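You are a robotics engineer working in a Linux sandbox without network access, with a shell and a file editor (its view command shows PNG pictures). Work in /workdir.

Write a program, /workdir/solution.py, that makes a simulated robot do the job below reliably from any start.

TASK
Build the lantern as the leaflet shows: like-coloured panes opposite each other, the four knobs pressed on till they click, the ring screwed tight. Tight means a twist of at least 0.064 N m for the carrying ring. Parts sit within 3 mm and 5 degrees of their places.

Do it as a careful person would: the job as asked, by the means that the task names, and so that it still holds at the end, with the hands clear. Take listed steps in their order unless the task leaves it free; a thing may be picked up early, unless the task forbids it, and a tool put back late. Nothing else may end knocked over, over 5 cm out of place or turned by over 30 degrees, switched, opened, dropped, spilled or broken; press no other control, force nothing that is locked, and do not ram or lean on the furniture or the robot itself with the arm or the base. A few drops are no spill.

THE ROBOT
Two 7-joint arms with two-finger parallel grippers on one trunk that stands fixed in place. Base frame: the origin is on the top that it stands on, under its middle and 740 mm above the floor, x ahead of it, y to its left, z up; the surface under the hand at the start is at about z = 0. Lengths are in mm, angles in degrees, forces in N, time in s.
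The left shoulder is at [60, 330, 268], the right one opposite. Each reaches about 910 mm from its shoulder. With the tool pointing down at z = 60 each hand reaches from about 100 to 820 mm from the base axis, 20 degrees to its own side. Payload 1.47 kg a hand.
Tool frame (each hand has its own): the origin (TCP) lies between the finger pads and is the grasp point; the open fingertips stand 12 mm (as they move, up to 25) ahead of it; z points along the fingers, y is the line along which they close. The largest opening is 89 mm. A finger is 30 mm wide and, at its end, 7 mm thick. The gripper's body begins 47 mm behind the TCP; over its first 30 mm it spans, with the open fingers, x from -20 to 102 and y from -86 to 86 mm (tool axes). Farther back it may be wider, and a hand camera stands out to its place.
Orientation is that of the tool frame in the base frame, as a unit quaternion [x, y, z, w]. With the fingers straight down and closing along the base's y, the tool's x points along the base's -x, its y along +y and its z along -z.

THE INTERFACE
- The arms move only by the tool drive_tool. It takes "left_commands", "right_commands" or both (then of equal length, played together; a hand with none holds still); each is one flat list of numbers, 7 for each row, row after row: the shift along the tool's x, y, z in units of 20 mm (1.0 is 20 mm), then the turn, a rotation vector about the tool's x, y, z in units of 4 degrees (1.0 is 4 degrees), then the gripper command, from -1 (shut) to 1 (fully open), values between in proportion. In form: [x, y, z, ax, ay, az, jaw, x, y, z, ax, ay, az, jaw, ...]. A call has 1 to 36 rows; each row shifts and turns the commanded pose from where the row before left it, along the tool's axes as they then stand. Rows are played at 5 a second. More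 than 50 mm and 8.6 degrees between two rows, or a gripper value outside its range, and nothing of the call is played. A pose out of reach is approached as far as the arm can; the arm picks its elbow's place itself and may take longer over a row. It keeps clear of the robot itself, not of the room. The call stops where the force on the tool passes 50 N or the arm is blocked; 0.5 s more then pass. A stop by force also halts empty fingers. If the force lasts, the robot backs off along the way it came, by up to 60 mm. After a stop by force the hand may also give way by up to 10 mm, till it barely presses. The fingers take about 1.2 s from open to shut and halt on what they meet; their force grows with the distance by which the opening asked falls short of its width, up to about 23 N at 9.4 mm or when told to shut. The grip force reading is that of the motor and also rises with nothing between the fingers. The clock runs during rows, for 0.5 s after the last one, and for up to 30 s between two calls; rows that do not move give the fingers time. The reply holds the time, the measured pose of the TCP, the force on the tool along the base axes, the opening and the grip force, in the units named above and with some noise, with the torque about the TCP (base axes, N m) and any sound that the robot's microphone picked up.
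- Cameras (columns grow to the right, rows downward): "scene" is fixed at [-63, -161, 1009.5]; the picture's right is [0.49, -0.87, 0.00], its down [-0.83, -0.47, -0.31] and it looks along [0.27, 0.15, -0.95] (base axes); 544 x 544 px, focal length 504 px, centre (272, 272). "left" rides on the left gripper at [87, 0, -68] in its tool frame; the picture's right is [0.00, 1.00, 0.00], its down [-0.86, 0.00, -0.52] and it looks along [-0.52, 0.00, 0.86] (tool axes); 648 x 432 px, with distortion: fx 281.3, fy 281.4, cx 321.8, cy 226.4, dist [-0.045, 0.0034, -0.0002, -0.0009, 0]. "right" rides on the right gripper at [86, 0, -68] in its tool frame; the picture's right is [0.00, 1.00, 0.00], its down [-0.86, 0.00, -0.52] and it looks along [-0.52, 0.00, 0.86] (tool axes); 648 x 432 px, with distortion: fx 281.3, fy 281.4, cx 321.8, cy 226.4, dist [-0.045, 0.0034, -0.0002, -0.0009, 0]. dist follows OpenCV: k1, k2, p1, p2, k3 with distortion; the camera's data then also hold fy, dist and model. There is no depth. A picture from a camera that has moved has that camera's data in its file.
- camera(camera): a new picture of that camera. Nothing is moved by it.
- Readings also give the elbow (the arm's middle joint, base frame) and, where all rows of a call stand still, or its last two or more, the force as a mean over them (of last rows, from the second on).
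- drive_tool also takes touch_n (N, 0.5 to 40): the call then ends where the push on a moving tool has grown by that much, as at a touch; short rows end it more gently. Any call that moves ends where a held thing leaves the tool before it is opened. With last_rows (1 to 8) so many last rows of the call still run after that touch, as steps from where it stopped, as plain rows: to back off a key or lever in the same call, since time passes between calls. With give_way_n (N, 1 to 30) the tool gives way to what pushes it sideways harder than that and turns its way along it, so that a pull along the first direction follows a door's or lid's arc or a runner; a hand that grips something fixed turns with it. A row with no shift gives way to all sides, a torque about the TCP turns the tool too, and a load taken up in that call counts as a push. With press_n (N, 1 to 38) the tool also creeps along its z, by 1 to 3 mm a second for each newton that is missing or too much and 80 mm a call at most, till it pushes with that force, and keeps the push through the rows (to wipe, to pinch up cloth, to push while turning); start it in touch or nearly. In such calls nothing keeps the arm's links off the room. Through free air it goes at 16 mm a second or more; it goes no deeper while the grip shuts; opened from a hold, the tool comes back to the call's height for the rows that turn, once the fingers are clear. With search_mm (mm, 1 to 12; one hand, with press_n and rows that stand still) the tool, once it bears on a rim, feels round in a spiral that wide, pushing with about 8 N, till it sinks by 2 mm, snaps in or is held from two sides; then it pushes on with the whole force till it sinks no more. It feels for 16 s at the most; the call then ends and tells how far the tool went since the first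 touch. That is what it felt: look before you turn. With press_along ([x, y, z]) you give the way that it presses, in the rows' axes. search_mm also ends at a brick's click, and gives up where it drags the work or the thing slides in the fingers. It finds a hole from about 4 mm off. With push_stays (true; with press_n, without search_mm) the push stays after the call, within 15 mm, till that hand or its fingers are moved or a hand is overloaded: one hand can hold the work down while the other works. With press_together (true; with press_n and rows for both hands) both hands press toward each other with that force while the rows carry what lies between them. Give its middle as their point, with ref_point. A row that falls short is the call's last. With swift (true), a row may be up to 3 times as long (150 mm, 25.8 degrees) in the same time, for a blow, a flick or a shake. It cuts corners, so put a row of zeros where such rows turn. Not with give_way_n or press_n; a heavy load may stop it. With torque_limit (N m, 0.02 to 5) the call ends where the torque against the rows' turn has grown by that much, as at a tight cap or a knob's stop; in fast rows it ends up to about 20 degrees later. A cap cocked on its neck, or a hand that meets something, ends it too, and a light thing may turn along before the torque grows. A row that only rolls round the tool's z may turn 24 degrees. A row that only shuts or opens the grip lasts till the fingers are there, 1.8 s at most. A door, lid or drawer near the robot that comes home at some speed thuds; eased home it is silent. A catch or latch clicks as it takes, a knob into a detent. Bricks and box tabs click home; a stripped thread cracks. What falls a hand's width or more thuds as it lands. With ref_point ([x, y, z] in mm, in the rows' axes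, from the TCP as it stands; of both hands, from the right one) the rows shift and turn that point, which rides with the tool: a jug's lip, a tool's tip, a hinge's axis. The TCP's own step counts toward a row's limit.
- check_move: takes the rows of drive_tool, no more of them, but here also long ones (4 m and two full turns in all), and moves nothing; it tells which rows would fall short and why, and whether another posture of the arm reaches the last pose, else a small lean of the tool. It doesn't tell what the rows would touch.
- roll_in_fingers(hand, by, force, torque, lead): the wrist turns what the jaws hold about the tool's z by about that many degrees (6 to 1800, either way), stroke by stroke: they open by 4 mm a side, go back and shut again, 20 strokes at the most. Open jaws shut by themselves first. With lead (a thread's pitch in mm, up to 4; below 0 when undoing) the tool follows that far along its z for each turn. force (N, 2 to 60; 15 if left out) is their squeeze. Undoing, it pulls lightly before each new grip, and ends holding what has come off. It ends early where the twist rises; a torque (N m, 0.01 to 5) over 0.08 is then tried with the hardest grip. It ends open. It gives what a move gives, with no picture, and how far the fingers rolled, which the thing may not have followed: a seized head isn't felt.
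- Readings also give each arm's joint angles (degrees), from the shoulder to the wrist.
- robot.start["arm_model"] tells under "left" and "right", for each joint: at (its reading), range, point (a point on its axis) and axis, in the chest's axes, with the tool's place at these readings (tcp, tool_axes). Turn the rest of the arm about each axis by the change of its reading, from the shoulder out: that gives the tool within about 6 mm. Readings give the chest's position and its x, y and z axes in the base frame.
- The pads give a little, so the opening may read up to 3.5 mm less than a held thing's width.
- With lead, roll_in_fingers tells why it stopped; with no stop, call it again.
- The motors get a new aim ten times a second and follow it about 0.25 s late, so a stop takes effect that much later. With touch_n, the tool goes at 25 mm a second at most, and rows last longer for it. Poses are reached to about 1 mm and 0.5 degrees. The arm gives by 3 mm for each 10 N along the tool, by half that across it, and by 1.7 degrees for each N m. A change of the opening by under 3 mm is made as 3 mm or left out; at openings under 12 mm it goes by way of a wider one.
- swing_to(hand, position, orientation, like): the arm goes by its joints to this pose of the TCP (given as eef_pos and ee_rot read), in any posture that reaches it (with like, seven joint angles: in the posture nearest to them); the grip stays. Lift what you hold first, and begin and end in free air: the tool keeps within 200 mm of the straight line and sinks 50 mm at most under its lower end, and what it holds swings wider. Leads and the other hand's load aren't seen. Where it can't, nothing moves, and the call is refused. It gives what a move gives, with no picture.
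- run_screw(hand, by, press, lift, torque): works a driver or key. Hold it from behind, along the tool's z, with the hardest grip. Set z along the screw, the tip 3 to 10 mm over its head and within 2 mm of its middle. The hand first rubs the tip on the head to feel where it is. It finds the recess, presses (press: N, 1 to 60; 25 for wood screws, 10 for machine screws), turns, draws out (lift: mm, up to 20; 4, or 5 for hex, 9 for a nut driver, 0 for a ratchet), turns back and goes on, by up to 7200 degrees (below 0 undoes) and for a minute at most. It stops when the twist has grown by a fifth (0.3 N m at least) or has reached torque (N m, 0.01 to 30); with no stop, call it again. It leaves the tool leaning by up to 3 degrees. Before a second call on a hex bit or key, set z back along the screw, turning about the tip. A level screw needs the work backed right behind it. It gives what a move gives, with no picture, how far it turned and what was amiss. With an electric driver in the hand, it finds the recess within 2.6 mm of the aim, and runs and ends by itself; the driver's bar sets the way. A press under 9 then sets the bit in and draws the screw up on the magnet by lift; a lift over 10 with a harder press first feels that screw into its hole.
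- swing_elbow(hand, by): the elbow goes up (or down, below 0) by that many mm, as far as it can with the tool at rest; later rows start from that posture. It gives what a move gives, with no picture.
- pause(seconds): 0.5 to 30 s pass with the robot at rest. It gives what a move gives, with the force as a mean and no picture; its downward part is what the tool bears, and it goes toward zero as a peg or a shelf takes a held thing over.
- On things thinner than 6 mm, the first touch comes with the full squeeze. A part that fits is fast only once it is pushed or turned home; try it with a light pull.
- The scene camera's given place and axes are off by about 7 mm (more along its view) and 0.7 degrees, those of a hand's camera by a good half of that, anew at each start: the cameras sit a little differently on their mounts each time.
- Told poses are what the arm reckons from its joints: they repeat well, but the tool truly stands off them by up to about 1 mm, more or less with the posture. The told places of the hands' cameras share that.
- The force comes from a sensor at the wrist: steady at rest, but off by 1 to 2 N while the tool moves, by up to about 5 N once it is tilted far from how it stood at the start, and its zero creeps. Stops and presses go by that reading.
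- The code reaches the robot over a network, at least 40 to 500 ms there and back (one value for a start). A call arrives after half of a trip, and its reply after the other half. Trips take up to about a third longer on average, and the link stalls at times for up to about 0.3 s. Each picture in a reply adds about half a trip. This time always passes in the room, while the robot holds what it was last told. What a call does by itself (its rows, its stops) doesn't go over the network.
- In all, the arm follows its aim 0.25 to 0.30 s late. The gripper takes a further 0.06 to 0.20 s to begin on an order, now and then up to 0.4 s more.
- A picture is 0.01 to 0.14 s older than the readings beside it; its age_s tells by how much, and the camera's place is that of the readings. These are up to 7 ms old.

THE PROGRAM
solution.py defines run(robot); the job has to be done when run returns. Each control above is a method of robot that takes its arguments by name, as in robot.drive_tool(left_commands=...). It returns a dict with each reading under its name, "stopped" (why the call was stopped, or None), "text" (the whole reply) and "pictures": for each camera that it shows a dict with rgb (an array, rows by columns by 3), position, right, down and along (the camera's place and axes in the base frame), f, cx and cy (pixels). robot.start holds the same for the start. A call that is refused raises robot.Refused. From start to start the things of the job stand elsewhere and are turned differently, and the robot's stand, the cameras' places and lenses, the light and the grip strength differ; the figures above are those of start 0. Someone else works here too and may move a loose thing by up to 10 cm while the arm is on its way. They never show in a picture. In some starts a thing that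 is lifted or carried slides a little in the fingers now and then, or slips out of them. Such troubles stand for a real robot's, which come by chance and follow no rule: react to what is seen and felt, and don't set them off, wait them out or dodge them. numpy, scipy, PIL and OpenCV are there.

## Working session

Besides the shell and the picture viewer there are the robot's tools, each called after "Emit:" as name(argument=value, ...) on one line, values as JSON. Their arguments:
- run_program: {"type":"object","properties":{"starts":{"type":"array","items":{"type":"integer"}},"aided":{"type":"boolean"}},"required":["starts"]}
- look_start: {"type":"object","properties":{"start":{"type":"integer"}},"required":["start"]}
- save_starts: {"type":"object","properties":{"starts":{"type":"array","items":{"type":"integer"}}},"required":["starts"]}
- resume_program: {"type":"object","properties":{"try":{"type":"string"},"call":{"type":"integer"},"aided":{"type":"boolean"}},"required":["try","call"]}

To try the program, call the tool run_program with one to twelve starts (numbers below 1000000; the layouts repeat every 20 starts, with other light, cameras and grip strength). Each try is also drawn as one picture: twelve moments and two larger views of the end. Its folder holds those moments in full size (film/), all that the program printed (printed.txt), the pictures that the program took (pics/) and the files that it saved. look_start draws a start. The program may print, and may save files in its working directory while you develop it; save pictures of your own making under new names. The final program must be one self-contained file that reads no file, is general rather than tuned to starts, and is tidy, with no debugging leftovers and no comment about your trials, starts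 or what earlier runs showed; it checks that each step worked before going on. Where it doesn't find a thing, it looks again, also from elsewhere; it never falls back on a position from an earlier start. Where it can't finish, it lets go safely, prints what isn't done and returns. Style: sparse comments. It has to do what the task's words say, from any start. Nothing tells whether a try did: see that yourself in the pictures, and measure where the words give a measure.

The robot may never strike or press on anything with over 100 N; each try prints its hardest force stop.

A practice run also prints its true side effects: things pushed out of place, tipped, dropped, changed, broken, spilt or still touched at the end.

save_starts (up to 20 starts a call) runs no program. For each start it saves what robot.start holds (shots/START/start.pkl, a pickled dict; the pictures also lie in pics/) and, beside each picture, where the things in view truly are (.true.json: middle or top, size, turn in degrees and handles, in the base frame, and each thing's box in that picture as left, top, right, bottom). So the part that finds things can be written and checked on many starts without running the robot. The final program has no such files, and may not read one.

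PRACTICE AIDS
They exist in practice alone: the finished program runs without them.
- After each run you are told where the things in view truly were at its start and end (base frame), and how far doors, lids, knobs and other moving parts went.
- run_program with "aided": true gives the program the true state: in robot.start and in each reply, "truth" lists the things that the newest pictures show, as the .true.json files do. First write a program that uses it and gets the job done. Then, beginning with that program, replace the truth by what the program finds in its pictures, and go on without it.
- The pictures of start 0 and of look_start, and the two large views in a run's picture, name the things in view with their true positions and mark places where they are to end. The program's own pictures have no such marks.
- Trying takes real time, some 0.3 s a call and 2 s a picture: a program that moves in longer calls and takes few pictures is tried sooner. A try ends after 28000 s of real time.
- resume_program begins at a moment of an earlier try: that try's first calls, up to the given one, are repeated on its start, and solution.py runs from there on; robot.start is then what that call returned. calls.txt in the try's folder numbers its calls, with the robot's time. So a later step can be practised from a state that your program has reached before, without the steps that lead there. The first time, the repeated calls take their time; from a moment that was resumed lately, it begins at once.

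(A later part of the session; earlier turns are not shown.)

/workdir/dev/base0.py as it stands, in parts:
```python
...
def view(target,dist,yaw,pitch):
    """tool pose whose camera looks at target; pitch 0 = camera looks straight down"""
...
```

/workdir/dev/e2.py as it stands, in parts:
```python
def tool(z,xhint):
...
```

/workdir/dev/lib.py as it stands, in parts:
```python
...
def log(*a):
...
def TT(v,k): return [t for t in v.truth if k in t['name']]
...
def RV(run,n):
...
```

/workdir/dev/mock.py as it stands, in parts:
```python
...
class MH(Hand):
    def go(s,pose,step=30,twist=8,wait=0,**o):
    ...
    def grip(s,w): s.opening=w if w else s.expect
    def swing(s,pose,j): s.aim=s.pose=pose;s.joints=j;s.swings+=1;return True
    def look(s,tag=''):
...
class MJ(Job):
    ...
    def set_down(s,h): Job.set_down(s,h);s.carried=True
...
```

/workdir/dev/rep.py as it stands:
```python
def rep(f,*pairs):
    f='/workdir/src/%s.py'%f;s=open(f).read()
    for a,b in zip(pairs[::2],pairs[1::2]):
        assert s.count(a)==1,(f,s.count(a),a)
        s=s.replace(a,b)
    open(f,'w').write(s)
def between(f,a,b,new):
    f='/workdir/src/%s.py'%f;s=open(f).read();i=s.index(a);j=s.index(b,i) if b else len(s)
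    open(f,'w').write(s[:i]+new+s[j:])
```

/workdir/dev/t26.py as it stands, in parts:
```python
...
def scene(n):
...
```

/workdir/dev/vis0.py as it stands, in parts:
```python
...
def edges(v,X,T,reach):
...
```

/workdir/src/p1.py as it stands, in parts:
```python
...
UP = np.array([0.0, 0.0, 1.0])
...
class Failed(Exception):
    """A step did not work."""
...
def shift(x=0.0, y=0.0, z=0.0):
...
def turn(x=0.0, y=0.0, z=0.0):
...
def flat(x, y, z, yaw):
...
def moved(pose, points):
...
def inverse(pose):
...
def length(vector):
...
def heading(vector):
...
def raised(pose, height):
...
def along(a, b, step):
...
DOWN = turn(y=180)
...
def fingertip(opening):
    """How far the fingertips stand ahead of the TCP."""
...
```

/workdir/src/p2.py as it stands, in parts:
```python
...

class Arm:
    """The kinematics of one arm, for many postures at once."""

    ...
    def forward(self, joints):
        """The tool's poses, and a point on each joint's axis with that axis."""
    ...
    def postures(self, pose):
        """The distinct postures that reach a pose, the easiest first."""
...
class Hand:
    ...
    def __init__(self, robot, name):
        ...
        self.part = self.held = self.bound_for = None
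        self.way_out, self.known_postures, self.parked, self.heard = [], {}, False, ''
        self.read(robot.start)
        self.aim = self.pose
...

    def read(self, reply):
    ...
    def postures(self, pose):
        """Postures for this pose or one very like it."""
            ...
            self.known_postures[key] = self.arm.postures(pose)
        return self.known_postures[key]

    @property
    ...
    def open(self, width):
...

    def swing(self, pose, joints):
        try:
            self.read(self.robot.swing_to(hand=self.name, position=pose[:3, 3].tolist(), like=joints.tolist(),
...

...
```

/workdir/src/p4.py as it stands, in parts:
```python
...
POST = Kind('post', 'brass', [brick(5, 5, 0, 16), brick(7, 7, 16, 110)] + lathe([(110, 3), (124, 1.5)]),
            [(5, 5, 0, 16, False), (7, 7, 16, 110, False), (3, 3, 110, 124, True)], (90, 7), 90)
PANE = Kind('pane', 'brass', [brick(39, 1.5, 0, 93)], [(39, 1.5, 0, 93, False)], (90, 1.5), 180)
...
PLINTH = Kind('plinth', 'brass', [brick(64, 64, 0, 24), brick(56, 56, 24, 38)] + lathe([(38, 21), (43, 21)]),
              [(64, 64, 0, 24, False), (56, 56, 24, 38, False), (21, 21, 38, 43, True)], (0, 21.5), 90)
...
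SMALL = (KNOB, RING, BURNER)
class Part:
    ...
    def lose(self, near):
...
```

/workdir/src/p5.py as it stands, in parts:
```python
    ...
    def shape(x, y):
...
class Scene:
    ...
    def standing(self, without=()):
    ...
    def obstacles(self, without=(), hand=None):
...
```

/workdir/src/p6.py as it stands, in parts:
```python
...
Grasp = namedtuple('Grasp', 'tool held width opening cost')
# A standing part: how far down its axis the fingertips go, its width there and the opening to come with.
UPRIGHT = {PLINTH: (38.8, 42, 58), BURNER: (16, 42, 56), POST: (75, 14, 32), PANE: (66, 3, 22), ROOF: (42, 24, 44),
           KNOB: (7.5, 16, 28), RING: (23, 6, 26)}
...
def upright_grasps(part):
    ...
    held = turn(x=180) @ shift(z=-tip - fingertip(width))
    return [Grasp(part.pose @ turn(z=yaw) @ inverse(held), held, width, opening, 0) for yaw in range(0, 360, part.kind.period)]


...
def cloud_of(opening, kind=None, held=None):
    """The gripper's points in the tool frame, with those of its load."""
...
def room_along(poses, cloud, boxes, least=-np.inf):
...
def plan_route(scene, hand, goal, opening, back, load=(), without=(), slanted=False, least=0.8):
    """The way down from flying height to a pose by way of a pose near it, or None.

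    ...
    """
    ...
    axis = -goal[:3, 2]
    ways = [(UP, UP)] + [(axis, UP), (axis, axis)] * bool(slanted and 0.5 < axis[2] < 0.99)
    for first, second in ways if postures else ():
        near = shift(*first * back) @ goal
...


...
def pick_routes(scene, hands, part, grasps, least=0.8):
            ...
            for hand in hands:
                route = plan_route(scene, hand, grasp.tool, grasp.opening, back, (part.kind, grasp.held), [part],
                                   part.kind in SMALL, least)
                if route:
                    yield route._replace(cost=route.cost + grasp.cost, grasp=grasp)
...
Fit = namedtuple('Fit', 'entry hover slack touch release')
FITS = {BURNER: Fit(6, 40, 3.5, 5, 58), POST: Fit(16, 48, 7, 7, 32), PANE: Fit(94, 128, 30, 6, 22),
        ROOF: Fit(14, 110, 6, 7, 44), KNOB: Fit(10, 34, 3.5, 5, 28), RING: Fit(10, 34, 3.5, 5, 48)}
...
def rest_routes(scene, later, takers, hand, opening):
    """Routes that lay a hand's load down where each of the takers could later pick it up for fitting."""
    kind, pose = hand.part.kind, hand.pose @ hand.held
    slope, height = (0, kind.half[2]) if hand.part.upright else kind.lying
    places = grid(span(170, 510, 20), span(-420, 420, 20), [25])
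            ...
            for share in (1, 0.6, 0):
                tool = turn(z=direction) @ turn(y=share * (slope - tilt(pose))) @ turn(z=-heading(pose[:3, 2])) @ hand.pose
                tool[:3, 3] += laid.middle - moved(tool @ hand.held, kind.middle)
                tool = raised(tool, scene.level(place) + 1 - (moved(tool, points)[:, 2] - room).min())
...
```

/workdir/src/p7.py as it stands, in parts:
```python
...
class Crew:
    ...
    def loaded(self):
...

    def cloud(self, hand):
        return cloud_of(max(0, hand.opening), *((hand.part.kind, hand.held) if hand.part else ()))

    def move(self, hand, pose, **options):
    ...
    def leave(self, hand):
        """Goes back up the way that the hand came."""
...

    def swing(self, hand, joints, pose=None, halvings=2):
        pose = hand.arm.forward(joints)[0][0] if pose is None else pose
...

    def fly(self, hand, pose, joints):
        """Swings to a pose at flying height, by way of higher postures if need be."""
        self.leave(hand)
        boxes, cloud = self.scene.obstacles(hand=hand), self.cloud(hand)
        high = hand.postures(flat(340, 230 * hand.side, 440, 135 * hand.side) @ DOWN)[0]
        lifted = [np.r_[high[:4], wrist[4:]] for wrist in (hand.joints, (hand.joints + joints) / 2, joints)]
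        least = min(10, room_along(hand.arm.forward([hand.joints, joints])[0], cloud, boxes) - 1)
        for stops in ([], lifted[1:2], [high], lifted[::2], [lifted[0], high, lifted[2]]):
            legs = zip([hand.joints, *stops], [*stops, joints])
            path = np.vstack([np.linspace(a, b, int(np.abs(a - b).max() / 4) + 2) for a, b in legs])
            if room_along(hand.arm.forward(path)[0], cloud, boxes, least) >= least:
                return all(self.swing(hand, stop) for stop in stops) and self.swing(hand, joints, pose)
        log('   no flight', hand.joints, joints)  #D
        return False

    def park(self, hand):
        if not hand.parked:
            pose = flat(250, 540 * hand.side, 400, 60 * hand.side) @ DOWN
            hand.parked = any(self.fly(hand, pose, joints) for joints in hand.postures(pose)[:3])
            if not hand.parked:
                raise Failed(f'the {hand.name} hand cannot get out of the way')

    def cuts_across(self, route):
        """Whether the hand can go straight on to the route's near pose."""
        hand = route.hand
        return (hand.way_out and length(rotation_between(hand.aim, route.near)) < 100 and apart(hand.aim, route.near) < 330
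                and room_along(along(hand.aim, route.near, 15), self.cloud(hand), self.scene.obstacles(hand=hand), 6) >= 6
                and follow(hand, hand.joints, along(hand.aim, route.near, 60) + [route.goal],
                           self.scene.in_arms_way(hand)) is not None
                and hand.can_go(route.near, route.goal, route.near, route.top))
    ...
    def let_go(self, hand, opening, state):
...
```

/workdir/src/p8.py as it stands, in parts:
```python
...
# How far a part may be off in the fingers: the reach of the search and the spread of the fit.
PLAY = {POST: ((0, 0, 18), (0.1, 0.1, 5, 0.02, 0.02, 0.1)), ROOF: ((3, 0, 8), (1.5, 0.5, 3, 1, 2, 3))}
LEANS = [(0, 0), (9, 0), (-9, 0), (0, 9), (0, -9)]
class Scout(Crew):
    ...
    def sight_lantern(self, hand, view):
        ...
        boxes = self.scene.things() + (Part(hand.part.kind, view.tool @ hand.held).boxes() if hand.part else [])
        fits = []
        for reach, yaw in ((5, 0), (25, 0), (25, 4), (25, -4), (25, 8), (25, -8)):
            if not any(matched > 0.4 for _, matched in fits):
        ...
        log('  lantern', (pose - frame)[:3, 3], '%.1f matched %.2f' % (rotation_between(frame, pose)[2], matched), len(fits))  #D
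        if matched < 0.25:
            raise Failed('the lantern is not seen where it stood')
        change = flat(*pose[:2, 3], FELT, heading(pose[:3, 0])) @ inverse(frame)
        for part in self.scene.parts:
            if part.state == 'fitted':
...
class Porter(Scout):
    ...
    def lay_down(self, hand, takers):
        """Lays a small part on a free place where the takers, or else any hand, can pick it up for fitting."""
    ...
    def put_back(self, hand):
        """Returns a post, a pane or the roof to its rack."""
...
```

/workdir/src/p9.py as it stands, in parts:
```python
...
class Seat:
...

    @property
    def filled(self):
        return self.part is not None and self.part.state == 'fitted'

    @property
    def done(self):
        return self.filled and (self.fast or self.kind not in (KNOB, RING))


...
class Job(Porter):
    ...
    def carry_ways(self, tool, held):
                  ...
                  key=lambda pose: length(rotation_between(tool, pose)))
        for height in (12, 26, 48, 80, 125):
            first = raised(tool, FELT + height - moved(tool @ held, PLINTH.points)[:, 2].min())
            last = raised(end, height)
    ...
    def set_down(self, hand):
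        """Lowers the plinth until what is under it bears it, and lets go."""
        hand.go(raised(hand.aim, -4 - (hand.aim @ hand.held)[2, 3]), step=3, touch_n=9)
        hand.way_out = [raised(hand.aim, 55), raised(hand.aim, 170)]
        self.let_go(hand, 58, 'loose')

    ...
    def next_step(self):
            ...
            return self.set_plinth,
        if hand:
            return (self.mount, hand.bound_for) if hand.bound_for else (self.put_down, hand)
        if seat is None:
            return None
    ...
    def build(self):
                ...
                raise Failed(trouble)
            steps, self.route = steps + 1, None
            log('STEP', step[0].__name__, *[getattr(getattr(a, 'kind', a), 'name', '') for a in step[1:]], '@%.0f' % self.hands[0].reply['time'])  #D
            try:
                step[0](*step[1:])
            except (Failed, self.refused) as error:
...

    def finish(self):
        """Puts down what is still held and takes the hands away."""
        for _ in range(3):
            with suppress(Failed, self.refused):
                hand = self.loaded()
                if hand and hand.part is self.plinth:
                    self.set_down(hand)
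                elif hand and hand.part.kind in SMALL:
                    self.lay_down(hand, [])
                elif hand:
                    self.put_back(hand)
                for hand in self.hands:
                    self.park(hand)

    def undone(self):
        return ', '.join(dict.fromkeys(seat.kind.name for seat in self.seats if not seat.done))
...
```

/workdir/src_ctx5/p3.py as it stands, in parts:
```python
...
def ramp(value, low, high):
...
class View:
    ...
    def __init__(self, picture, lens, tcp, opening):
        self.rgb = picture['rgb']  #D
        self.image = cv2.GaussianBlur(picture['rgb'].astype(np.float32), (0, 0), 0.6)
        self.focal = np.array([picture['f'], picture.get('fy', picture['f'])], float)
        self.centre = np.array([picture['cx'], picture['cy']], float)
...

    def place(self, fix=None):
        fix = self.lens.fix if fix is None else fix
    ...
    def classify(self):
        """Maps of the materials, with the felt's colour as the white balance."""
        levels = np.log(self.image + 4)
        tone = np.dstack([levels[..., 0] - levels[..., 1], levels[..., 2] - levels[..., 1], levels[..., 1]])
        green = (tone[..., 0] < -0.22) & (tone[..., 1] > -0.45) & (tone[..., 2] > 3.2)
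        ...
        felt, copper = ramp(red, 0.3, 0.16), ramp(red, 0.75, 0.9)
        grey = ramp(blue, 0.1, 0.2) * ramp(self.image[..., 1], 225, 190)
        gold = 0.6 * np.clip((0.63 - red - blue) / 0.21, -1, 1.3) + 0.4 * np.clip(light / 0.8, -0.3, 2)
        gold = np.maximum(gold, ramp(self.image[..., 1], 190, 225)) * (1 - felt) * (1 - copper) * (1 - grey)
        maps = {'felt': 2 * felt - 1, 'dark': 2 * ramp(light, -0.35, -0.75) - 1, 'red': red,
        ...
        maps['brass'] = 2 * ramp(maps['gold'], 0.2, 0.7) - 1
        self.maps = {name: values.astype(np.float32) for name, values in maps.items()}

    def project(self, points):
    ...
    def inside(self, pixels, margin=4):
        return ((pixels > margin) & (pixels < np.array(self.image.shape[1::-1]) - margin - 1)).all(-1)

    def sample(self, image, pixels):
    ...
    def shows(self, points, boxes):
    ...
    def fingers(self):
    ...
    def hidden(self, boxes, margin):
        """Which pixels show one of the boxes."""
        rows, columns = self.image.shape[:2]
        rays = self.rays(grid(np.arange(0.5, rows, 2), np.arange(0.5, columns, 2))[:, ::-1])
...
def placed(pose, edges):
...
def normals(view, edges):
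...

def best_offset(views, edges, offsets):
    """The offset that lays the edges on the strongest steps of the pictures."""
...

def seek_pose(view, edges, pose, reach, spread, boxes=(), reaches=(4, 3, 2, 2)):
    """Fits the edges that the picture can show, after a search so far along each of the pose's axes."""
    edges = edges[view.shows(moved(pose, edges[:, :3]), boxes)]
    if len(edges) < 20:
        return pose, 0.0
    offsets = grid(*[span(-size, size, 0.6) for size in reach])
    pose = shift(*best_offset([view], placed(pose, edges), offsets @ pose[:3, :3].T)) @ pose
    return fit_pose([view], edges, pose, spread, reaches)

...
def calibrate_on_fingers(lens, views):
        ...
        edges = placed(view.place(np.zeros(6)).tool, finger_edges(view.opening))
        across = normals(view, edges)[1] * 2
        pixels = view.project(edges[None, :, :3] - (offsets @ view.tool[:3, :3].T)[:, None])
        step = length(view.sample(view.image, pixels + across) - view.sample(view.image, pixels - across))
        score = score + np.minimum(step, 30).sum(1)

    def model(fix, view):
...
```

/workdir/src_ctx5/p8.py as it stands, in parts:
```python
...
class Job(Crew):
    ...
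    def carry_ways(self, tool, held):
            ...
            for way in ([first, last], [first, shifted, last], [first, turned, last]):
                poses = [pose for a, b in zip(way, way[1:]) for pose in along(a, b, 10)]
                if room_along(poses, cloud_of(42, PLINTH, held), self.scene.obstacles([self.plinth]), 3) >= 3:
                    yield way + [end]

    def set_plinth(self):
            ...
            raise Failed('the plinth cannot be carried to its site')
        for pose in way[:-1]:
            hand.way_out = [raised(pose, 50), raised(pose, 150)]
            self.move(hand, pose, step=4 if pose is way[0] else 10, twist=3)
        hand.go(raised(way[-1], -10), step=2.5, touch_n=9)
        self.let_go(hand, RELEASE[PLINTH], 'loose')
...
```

```bash
cd /workdir; cp -r src src_ctx6; cat > /tmp/e1.py <<'E'
exec(open('/workdir/dev/rep.py').read())
rep('p3',"""        self.rgb = picture['rgb']  #D
        self.image = cv2.GaussianBlur(picture['rgb'].astype(np.float32), (0, 0), 0.6)
""","""        self.rgb = picture['rgb']
""",
"""    def place(self, fix=None):""","""    @property
    def image(self):
        return cv2.GaussianBlur(self.rgb.astype(np.float32), (0, 0), 0.6)

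    def map(self, material):
        return self.maps[material] / np.float32(64)

    def place(self, fix=None):""",
"""        levels = np.log(self.image + 4)
""","""        image = self.image
        levels = np.log(image + 4)
""",
"ramp(self.image[..., 1], 225, 190)","ramp(image[..., 1], 225, 190)",
"ramp(self.image[..., 1], 190, 225)","ramp(image[..., 1], 190, 225)",
"{name: values.astype(np.float32) for name, values in maps.items()}","{name: (64 * values).round().clip(-127, 127).astype(np.int8) for name, values in maps.items()}",
"np.array(self.image.shape[1::-1])","np.array(self.rgb.shape[1::-1])",
"rows, columns = self.image.shape[:2]","rows, columns = self.rgb.shape[:2]",
"    pose = shift(*best_offset([view], placed(pose, edges), offsets @ pose[:3, :3].T)) @ pose\n",
"    pose = pose @ shift(*offsets[np.argmax(edge_strength(view, placed(pose, edges), offsets @ pose[:3, :3].T, 1, 40))])\n",
"""        across = normals(view, edges)[1] * 2
        pixels = view.project(edges[None, :, :3] - (offsets @ view.tool[:3, :3].T)[:, None])
        step = length(view.sample(view.image, pixels + across) - view.sample(view.image, pixels - across))
        score = score + np.minimum(step, 30).sum(1)
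""","""        score = score + edge_strength(view, edges, -offsets @ view.tool[:3, :3].T, 2, 30)
""",
"""    if len(edges) < 20:
        return pose, 0.0""","""    if len(edges) < 20:
        return pose, 0.0""")
between('p3','def best_offset','def seek_pose','''def edge_strength(view, edges, offsets, width, most):
    """For each offset, how strong the picture's steps are under the shifted edges."""
    image, across, strength = view.image, normals(view, edges)[1] * width, []
    for some in np.array_split(offsets, len(offsets) // 500 + 1):
        pixels = view.project(edges[None, :, :3] + some[:, None])
        slope = length(view.sample(image, pixels + across) - view.sample(image, pixels - across))
        strength.append((np.minimum(slope, most) * view.inside(pixels)).sum(1))
    return np.concatenate(strength)


''')
import re
for f in ('p5','p8'):
    p='/workdir/src/%s.py'%f;s=open(p).read();s=re.sub(r"view\.maps\[([^\]]*)\]",r"view.map(\1)",s);open(p,'w').write(s)
E
python3 /tmp/e1.py; grep -n "maps\[\|\.map(" src/p[4-9].py | cut -c1-170; cat > dev/t42.py <<'E'
exec(open('/workdir/dev/lib.py').read())
nominal=turn(x=180)@shift(z=-75-fingertip(14))
for f in sorted(glob.glob('runs/01[78]*/*over_post.pkl')):
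    run,n=f.split('/')[1],int(f.split('/')[2][:3]);v=RV(run,n);held=v.held.copy();held[2,3]=nominal[2,3]
    T=TT(v,'post');o=[]
    for reach in(18,34):
        pose,q=seek_pose(v,POST_EDGES,v.tool@held,(0,0,reach),PLAY[POST][1])
        m=moved(pose,POST.middle);t=min(T,key=lambda t:length(m-t['centre']));o.append('%.1f q %.2f err %.1f'%((inverse(v.tool)@pose-held)[2,3],q,m[2]-t['centre'][2]))
    print(run,n,o)
E
python3 dev/t42.py
```

```text
src/p5.py:23:        shown = view.inside(pixels) & (view.sample(view.map('dark'), pixels) < 0.5)
src/p5.py:24:        total = total + shown * view.sample(view.map(material), pixels)
src/p5.py:195:        brass = np.where(border, ramp(view.map('gold'), 0.6, 1.0) - 0.4, view.map('brass'))
src/p5.py:196:        return {'brass': brass * shown, 'copper': view.map('copper') * shown}
src/p5.py:204:            for place in spots({view: maps[view][material] for view in views}):
src/p5.py:212:                    patches = [Patch(view, kind, place, maps[view][material], 12 + kind.half.max()) for view in pair]
src/p5.py:232:            values = [view.sample(view.map('red'), view.project(points))[0][view.shows(points, boxes)] for view in views
src/p8.py:107:            mirrored = view.map('dark').clip(0) * (view.map('felt') < 0) * 1.3 - 1
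src/p8.py:108:            values = np.maximum(view.map(kind.material), mirrored) * ~view.hidden(view.fingers(), 0)
018_start65 42 ['-1.7 q 0.65 err 0.9', '-1.7 q 0.64 err 1.0']
018_start65 45 ['0.1 q 0.85 err 0.6', '0.1 q 0.85 err 0.6']
018_start65 48 ['-0.8 q 0.64 err 0.3', '-0.9 q 0.69 err 0.4']
018_start65 51 ['-0.6 q 0.71 err 0.3', '-0.6 q 0.69 err 0.3']
018_start67 34 ['-1.0 q 0.63 err 0.9', '-1.0 q 0.58 err 0.9']
018_start67 37 ['-1.9 q 0.56 err 0.7', '-1.8 q 0.61 err 0.6']
018_start67 40 ['-1.0 q 0.72 err 0.8', '-1.0 q 0.74 err 0.8']
018_start67 43 ['-0.6 q 0.72 err 0.8', '-0.6 q 0.72 err 0.8']
018_start68 34 ['-0.1 q 0.65 err 0.5', '-0.1 q 0.65 err 0.5']
018_start68 37 ['-1.1 q 0.56 err 0.8', '-1.1 q 0.56 err 0.8']
018_start68 40 ['-0.7 q 0.70 err 0.6', '-0.7 q 0.63 err 0.6']
018_start68 43 ['0.2 q 0.69 err 0.2', '0.2 q 0.69 err 0.2']
018_start69 31 ['-0.5 q 0.64 err 0.2', '-0.5 q 0.62 err 0.2']
018_start69 34 ['13.6 q 0.46 err 11.9', '27.6 q 0.74 err -2.0']
018_start69 35 ['18.6 q 0.44 err 5.0', '25.8 q 0.80 err -2.2']
018_start69 38 ['-0.1 q 0.69 err 0.1', '-0.1 q 0.69 err 0.1']
018_start69 41 ['-1.4 q 0.63 err 1.2', '-1.4 q 0.59 err 1.2']
```

```bash
cd /workdir; cat > /tmp/e2.py <<'E'
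exec(open('/workdir/dev/rep.py').read())
rep('p2',"""class Arm:""","""def flipped(joints):
    return abs(joints[4]) > 100 and joints[5] < 10


class Arm:""",
"""        self.way_out, self.known_postures, self.parked, self.heard = [], {}, False, ''
""","""        self.way_out, self.known_postures, self.heard = [], {}, ''
        self.parked = self.may_flip = False
        self.parking = flat(250, 540 * self.side, 400, 60 * self.side) @ DOWN
""",
"        return self.known_postures[key]\n","        return [joints for joints in self.known_postures[key] if self.may_flip or not flipped(joints)]\n",
"""    def swing(self, pose, joints):
        try:""","""    def swing(self, joints, pose=None):
        pose, self.stopped = self.arm.forward(joints)[0][0] if pose is None else pose, None
        try:""")
between('p7','    def swing(self, hand','    def cuts_across','''    def fly(self, hand, pose, joints):
        """Swings to a pose at flying height, by way of higher postures if need be."""
        self.leave(hand)
        boxes, cloud = self.scene.obstacles(hand=hand), self.cloud(hand)
        high = hand.postures(flat(340, 230 * hand.side, 440, 135 * hand.side) @ DOWN)[0]
        lifted = [np.r_[high[:4], wrist[4:]] for wrist in (hand.joints, (hand.joints + joints) / 2, joints)]
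        aside = hand.postures(hand.parking)[0]
        ways = [[aside]] + [[np.r_[aside[:6], roll]] for roll in (hand.joints[6], joints[6], 0)]
        if not flipped(hand.joints) and not flipped(joints):
            ways = [lifted[1:2], [high], lifted[::2], [lifted[0], high, lifted[2]]] + ways[:1]
        least = min(10, room_along(hand.arm.forward([hand.joints, joints])[0], cloud, boxes) - 1)
        for stops in [[]] + ways:
            legs = zip([hand.joints, *stops], [*stops, joints])
            path = np.vstack([np.linspace(a, b, int(np.abs(a - b).max() / 4) + 2) for a, b in legs])
            if room_along(hand.arm.forward(path)[0], cloud, boxes, least) >= least:
                if all(map(hand.swing, stops)) and hand.swing(joints, pose):
                    return True
                if hand.stopped:
                    raise Failed(f'the {hand.name} hand was stopped ({hand.stopped})')
        log('   no flight', hand.joints, joints)  #D
        return False

    def park(self, hand):
        if not hand.parked:
            hand.parked = any(self.fly(hand, hand.parking, joints) for joints in hand.postures(hand.parking)[:3])
            if not hand.parked:
                raise Failed(f'the {hand.name} hand cannot get out of the way')

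''')
rep('p7',"""    def cloud(self, hand):
        return cloud_of(max(0, hand.opening), *((hand.part.kind, hand.held) if hand.part else ()))
""","""    def cloud(self, hand, sag=0):
        \"\"\"The hand's points, with its load sunk so far in the fingers.\"\"\"
        load = (hand.part.kind, shift(z=sag * (hand.part.kind in (POST, PANE))) @ hand.held) if hand.part else ()
        return cloud_of(max(0, hand.opening), *load)
""",
"""                and room_along(along(hand.aim, route.near, 15), self.cloud(hand), self.scene.obstacles(hand=hand), 6) >= 6
""","""                and all(room_along(along(hand.aim, route.near, 15), self.cloud(hand, sag), self.scene.obstacles(hand=hand), least)
                        >= least for sag, least in ((0, 6), (27, 0)))
""")
rep('p6',"PANE: (66, 3, 22)","PANE: (56, 3, 22)",
"""    return [Grasp(part.pose @ turn(z=yaw) @ inverse(held), held, width, opening, 0) for yaw in range(0, 360, part.kind.period)]
""","""    if part.kind is PLINTH:
        # The jaws seat best on the boss midway between the multiples of 30 degrees.
        return [Grasp(part.pose @ inverse(held @ turn(z=yaw)), held @ turn(z=yaw), width, opening, 0) for yaw in range(15, 360, 30)]
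    return [Grasp(part.pose @ turn(z=yaw) @ inverse(held), held, width, opening, 0) for yaw in range(0, 360, part.kind.period)]
""",
"PLINTH: (38.8, 42, 58)","PLINTH: (38.8, 41, 54)",
"""    ways = [(UP, UP)] + [(axis, UP), (axis, axis)] * bool(slanted and 0.5 < axis[2] < 0.99)
""","""    inward = UP + 0.5 * turn(z=heading(np.array([340, 0]) - goal[:2, 3]))[:3, 0]
    ways = [(UP, UP)] + [(axis, UP), (axis, axis)] * bool(slanted and 0.5 < axis[2] < 0.99) + [(UP, inward)]
""",
"""                route = plan_route(scene, hand, grasp.tool, grasp.opening, back, (part.kind, grasp.held), [part],
                                   part.kind in SMALL, least)
""","""                load = () if part.kind is PLINTH else (part.kind, grasp.held)
                route = plan_route(scene, hand, grasp.tool, grasp.opening, back, load, [part], part.kind in SMALL, least)
""",
"PANE: Fit(94, 128, 30, 6, 22)","PANE: Fit(94, 128, 36, 6, 22)",
"""    kind, pose = hand.part.kind, hand.pose @ hand.held
    slope, height""","""    kind, pose = hand.part.kind, hand.part.pose
    slope, height""",
"turn(z=-heading(pose[:3, 2])) @ hand.pose\n","turn(z=-heading(pose[:3, 2])) @ pose @ inverse(hand.held)\n")
rep('p8',"PLAY = {POST: ((0, 0, 18)","PLAY = {POST: ((0, 0, 34)",
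"""        fits = []
        for reach, yaw in""","""        if view.shows(moved(frame, edges[:, :3]), boxes).sum() < 30:
            return
        fits = []
        for reach, yaw in""",
"""        if matched < 0.25:
            raise""","""        if matched < 0.25:
            if self.scene.standing([self.plinth]) and all(part.state != 'fitted' for part in self.scene.standing([self.plinth])):
                self.plinth.lose(frame)
            raise""")
rep('p8',"""            if self.scene.standing([self.plinth]) and all(part""","""            if all(part""")
rep('p9',"""                poses = [pose for a, b in zip(way, way[1:]) for pose in along(a, b, 10)]
                if room_along(poses, cloud_of(42, PLINTH, held), self.scene.obstacles([self.plinth]), 3) >= 3:
""","""                poses = [pose for a, b in zip(way, way[1:]) for pose in along(a, b, 10)]
                if room_along(poses, cloud, boxes, least) >= least:
""",
"""        for height in (12, 26, 48, 80, 125):
""","""        cloud, boxes = cloud_of(42, PLINTH, held), self.scene.obstacles([self.plinth])
        least = min(3, room_along([tool], cloud, self.scene.stand + self.scene.bases) - 0.5)
        for height in (12, 26, 48, 80, 125):
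""",
"""        for pose in way[:-1]:
            hand.way_out = [raised(pose, 50), raised(pose, 150)]
            self.move(hand, pose, step=4 if pose is way[0] else 10, twist=3)
""","""        for pose, step in zip([raised(hand.aim, 8)] + way[:-1], (1.5, 4, 10, 10)):
            hand.way_out = [raised(pose, 50), raised(pose, 150)]
            self.move(hand, pose, step=step, twist=3)
""",
"""        if hand:
            return (self.mount, hand.bound_for) if hand.bound_for else (self.put_down, hand)
""","""        if hand:
            return (self.mount, hand.bound_for) if hand.bound_for and self.plinth.state == 'fitted' else (self.put_down, hand)
""",
"""            steps, self.route = steps + 1, None
""","""            steps, self.route = steps + 1, None
            for hand in self.hands:
                hand.may_flip = failures > 3
""")
between('p9','    def finish(self):','    def undone','''    def finish(self):
        """Puts down what is still held and takes the hands away."""
        for attempt in range(4):
            with suppress(Failed, self.refused):
                hand = self.loaded()
                if hand and (hand.part is self.plinth or attempt > 1):
                    self.set_down(hand)
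                elif hand and hand.part.kind in SMALL:
                    self.lay_down(hand, [])
                elif hand:
                    self.put_back(hand)
                for hand in self.hands:
                    self.park(hand)

''')
rep('p9','''        """Lowers the plinth until what is under it bears it, and lets go."""
        hand.go(raised(hand.aim, -4 - (hand.aim @ hand.held)[2, 3]), step=3, touch_n=9)
        hand.way_out = [raised(hand.aim, 55), raised(hand.aim, 170)]
        self.let_go(hand, 58, 'loose')''','''        """Lowers the load until what is under it bears it, and lets go."""
        lowest = moved(hand.aim @ hand.held, hand.part.kind.points)[:, 2].min()
        hand.go(raised(hand.aim, -4 - lowest), step=3, touch_n=9 if hand.part is self.plinth else 4)
        hand.way_out = [raised(hand.aim, 55), raised(hand.aim, 170)]
        self.let_go(hand, hand.opening + 16, 'loose')''')
E
python3 /tmp/e2.py; sed -i 's/def swing(s,pose,j): s.aim=s.pose=pose;/def swing(s,j,pose=None): s.stopped=None;s.aim=s.pose=s.arm.forward(j)[0][0] if pose is None else pose;/' dev/mock.py; grep -n "part.pose = grasp.tool @ grasp.held" -B3 -A3 src/p8.py; export OMP_NUM_THREADS=1; (python3 dev/mock.py 20 21 22 23 24 25 26 27 28 > /tmp/m1.txt 2>&1 &) ; (python3 dev/mock.py 29 30 31 32 34 35 36 38 39 > /tmp/m2.txt 2>&1 &); sleep 420; cat /tmp/m1.txt /tmp/m2.txt
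```

```text
200-        """Shuts a hand on a part, where it is seen just before."""
201-        route = self.approach(routes)
202-        hand, grasp = route.hand, route.grasp
203:        part.pose = grasp.tool @ grasp.held
204-        if part.kind is not PANE:
205-            view = hand.look('grab_' + part.kind.name)
206-            pose = self.sight(view, part, part.pose)
20 OK 56s swings 44 SITE (289.5 57.3 12.0 | yaw 0.0 tilt 0.0 dir 48) plinth (203 Lb7 (210,200) Rb1 > Lk5 (510,-160) Lk2 > Lk5 (510,-160) Lk2 > Lk5 (490,-160) Lk2 > Lk17 (490,-160) Lk2 > Lr10 (230,220) Rr1 >
21 OK 50s swings 38 SITE (292.5 138.5 12.0 | yaw 90.7 tilt 0.0 dir -92) plinth ( Rb2 > Lk10 (170,-100) Lk0 > Lk1 (170,-20) Lk4 > Lk8 (170,-20) Rk3 > Rk13 (170,-20) Rk1 > Rr1 >
22 OK 54s swings 42 SITE (260.1 118.9 12.0 | yaw 90.6 tilt 0.0 dir -139) plinth  Rb2 > Rk1 > Lk3 > Lk5 (250,-20) Lk1 > Lk5 (250,-20) Lk2 > Rr3 (250,-20) Rr1 > IK? right(260.1 118.9 294.3 | yaw -116.8 tilt 180.0 dir -44) IK? right(260.1 118.9 302.7 | yaw -134.4 tilt 180.0 dir -44) IK? right(260.1 118.9 340.8 | yaw -134.4 tilt 180.0 dir -44)
23 OK 168s swings 43 SITE (330.3 55.2 12.0 | yaw 0.1 tilt 0.0 dir 93) plinth (196 TIDY knob [193.2  145.99   8.  ] TIDY knob [193.2  145.99   8.  ] Rb3 > TIDY knob [193.2  145.99   8.  ] TIDY knob [193.2  145.99   8.  ] Rk4 > Rk14 (290,220) Rk2 > Rk4 (290,220) Rk1 > Rk11 (250,220) Lk11 > Rr12 (290,220) Rr1 >
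24 OK 61s swings 42 SITE (302.9 143.1 12.0 | yaw 1.8 tilt 0.0 dir 101) plinth (2 Rb2 > Lk3 > Lk3 > Lk14 (250,-0) Rk2 > Rk7 (250,-0) Lk4 > Lr6 (250,0) Lr2 >
29 OK 79s swings 54 SITE (257.3 48.7 12.0 | yaw 1.8 tilt 0.0 dir 77) plinth (239 Lb2 > FAILED no roof can be taken FAILED no roof can be taken FAILED no roof can be taken FAILED no roof can be taken Rk24 (190,180) Rk3 > Lk2 (230,180) Rk1 > Rk11 (190,180) Rk1 > Rk15 (470,-240) Lk5 > Lr8 (250,180) Rr4 >
30 OK 56s swings 55 SITE (301.6 47.5 12.0 | yaw 89.6 tilt 0.0 dir -51) plinth (2 TIDY burner [356.27 124.31  28.  ] Rb0 (410,160) Lb2 > Lk3 (250,180) Rk1 > Lk4 (250,180) Lk6 > Lk8 (250,180) Rk1 > Lk11 (170,-100) Lk1 > Lr2 >
31 OK 60s swings 43 SITE (291.0 46.1 12.0 | yaw 0.1 tilt 0.0 dir -87) plinth (25 Rb3 > Lk1 > Lk11 (250,220) Rk2 > Rk3 (290,220) Rk1 > Rk9 (290,220) Lk5 > Lr9 (290,220) Lr3 >
32 OK 64s swings 34 SITE (290.1 86.2 12.0 | yaw -0.1 tilt 0.0 dir 104) plinth (2 Rb2 > Rk1 > Rk12 (170,-80) Rk2 > Rk0 (510,-300) Rk1 > Lk7 (170,-80) Lk1 > Lr5 (510,-100) Lr2 >
34 OK 91s swings 55 SITE (260.9 34.3 12.0 | yaw -0.2 tilt 0.0 dir 9) plinth (168 Rb1 > Rk0 > Lk11 (210,-100) Lk1 > Lk2 (230,-100) Lk1 > Lk23 (250,160) Lk7 > Rr18 (230,-100) Lr2 >
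35 OK 64s swings 52 SITE (282.0 -22.7 12.0 | yaw -0.0 tilt 0.0 dir -123) plinth  Lb0 (290,100) Rb3 > Rk2 > Lk10 (210,120) Lk2 > Rk11 (210,120) Rk1 > Lk1 (210,120) Rk3 > Rr5 (250,120) Rr1 >
```

```bash
cd /workdir; ps aux | grep -E "mock|python" | head; echo; cat /tmp/m1.txt | cut -c1-200 | tail -60; echo ------; cat /tmp/m2.txt | cut -c1-200 | tail -60; wc -l src/*
```

```text
agent    28983  0.0  0.0   4320  2668 ?        S    15:51   0:00 grep -E mock|python

20 OK 56s swings 44 SITE (289.5 57.3 12.0 | yaw 0.0 tilt 0.0 dir 48) plinth (203 Lb7 (210,200) Rb1 > Lk5 (510,-160) Lk2 > Lk5 (510,-160) Lk2 > Lk5 (490,-160) Lk2 > Lk17 (490,-160) Lk2 > Lr10 (230,220)
21 OK 50s swings 38 SITE (292.5 138.5 12.0 | yaw 90.7 tilt 0.0 dir -92) plinth ( Rb2 > Lk10 (170,-100) Lk0 > Lk1 (170,-20) Lk4 > Lk8 (170,-20) Rk3 > Rk13 (170,-20) Rk1 > Rr1 >
22 OK 54s swings 42 SITE (260.1 118.9 12.0 | yaw 90.6 tilt 0.0 dir -139) plinth  Rb2 > Rk1 > Lk3 > Lk5 (250,-20) Lk1 > Lk5 (250,-20) Lk2 > Rr3 (250,-20) Rr1 > IK? right(260.1 118.9 294.3 | yaw -116.8 
23 OK 168s swings 43 SITE (330.3 55.2 12.0 | yaw 0.1 tilt 0.0 dir 93) plinth (196 TIDY knob [193.2  145.99   8.  ] TIDY knob [193.2  145.99   8.  ] Rb3 > TIDY knob [193.2  145.99   8.  ] TIDY knob [19
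24 OK 61s swings 42 SITE (302.9 143.1 12.0 | yaw 1.8 tilt 0.0 dir 101) plinth (2 Rb2 > Lk3 > Lk3 > Lk14 (250,-0) Rk2 > Rk7 (250,-0) Lk4 > Lr6 (250,0) Lr2 >
------
29 OK 79s swings 54 SITE (257.3 48.7 12.0 | yaw 1.8 tilt 0.0 dir 77) plinth (239 Lb2 > FAILED no roof can be taken FAILED no roof can be taken FAILED no roof can be taken FAILED no roof can be taken R
30 OK 56s swings 55 SITE (301.6 47.5 12.0 | yaw 89.6 tilt 0.0 dir -51) plinth (2 TIDY burner [356.27 124.31  28.  ] Rb0 (410,160) Lb2 > Lk3 (250,180) Rk1 > Lk4 (250,180) Lk6 > Lk8 (250,180) Rk1 > Lk11
31 OK 60s swings 43 SITE (291.0 46.1 12.0 | yaw 0.1 tilt 0.0 dir -87) plinth (25 Rb3 > Lk1 > Lk11 (250,220) Rk2 > Rk3 (290,220) Rk1 > Rk9 (290,220) Lk5 > Lr9 (290,220) Lr3 >
32 OK 64s swings 34 SITE (290.1 86.2 12.0 | yaw -0.1 tilt 0.0 dir 104) plinth (2 Rb2 > Rk1 > Rk12 (170,-80) Rk2 > Rk0 (510,-300) Rk1 > Lk7 (170,-80) Lk1 > Lr5 (510,-100) Lr2 >
34 OK 91s swings 55 SITE (260.9 34.3 12.0 | yaw -0.2 tilt 0.0 dir 9) plinth (168 Rb1 > Rk0 > Lk11 (210,-100) Lk1 > Lk2 (230,-100) Lk1 > Lk23 (250,160) Lk7 > Rr18 (230,-100) Lr2 >
35 OK 64s swings 52 SITE (282.0 -22.7 12.0 | yaw -0.0 tilt 0.0 dir -123) plinth  Lb0 (290,100) Rb3 > Rk2 > Lk10 (210,120) Lk2 > Rk11 (210,120) Rk1 > Lk1 (210,120) Rk3 > Rr5 (250,120) Rr1 >
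   177 src/p1.py
   181 src/p2.py
   281 src/p3.py
   180 src/p4.py
   296 src/p5.py
   216 src/p6.py
   169 src/p7.py
   263 src/p8.py
   364 src/p9.py
  2127 total
```

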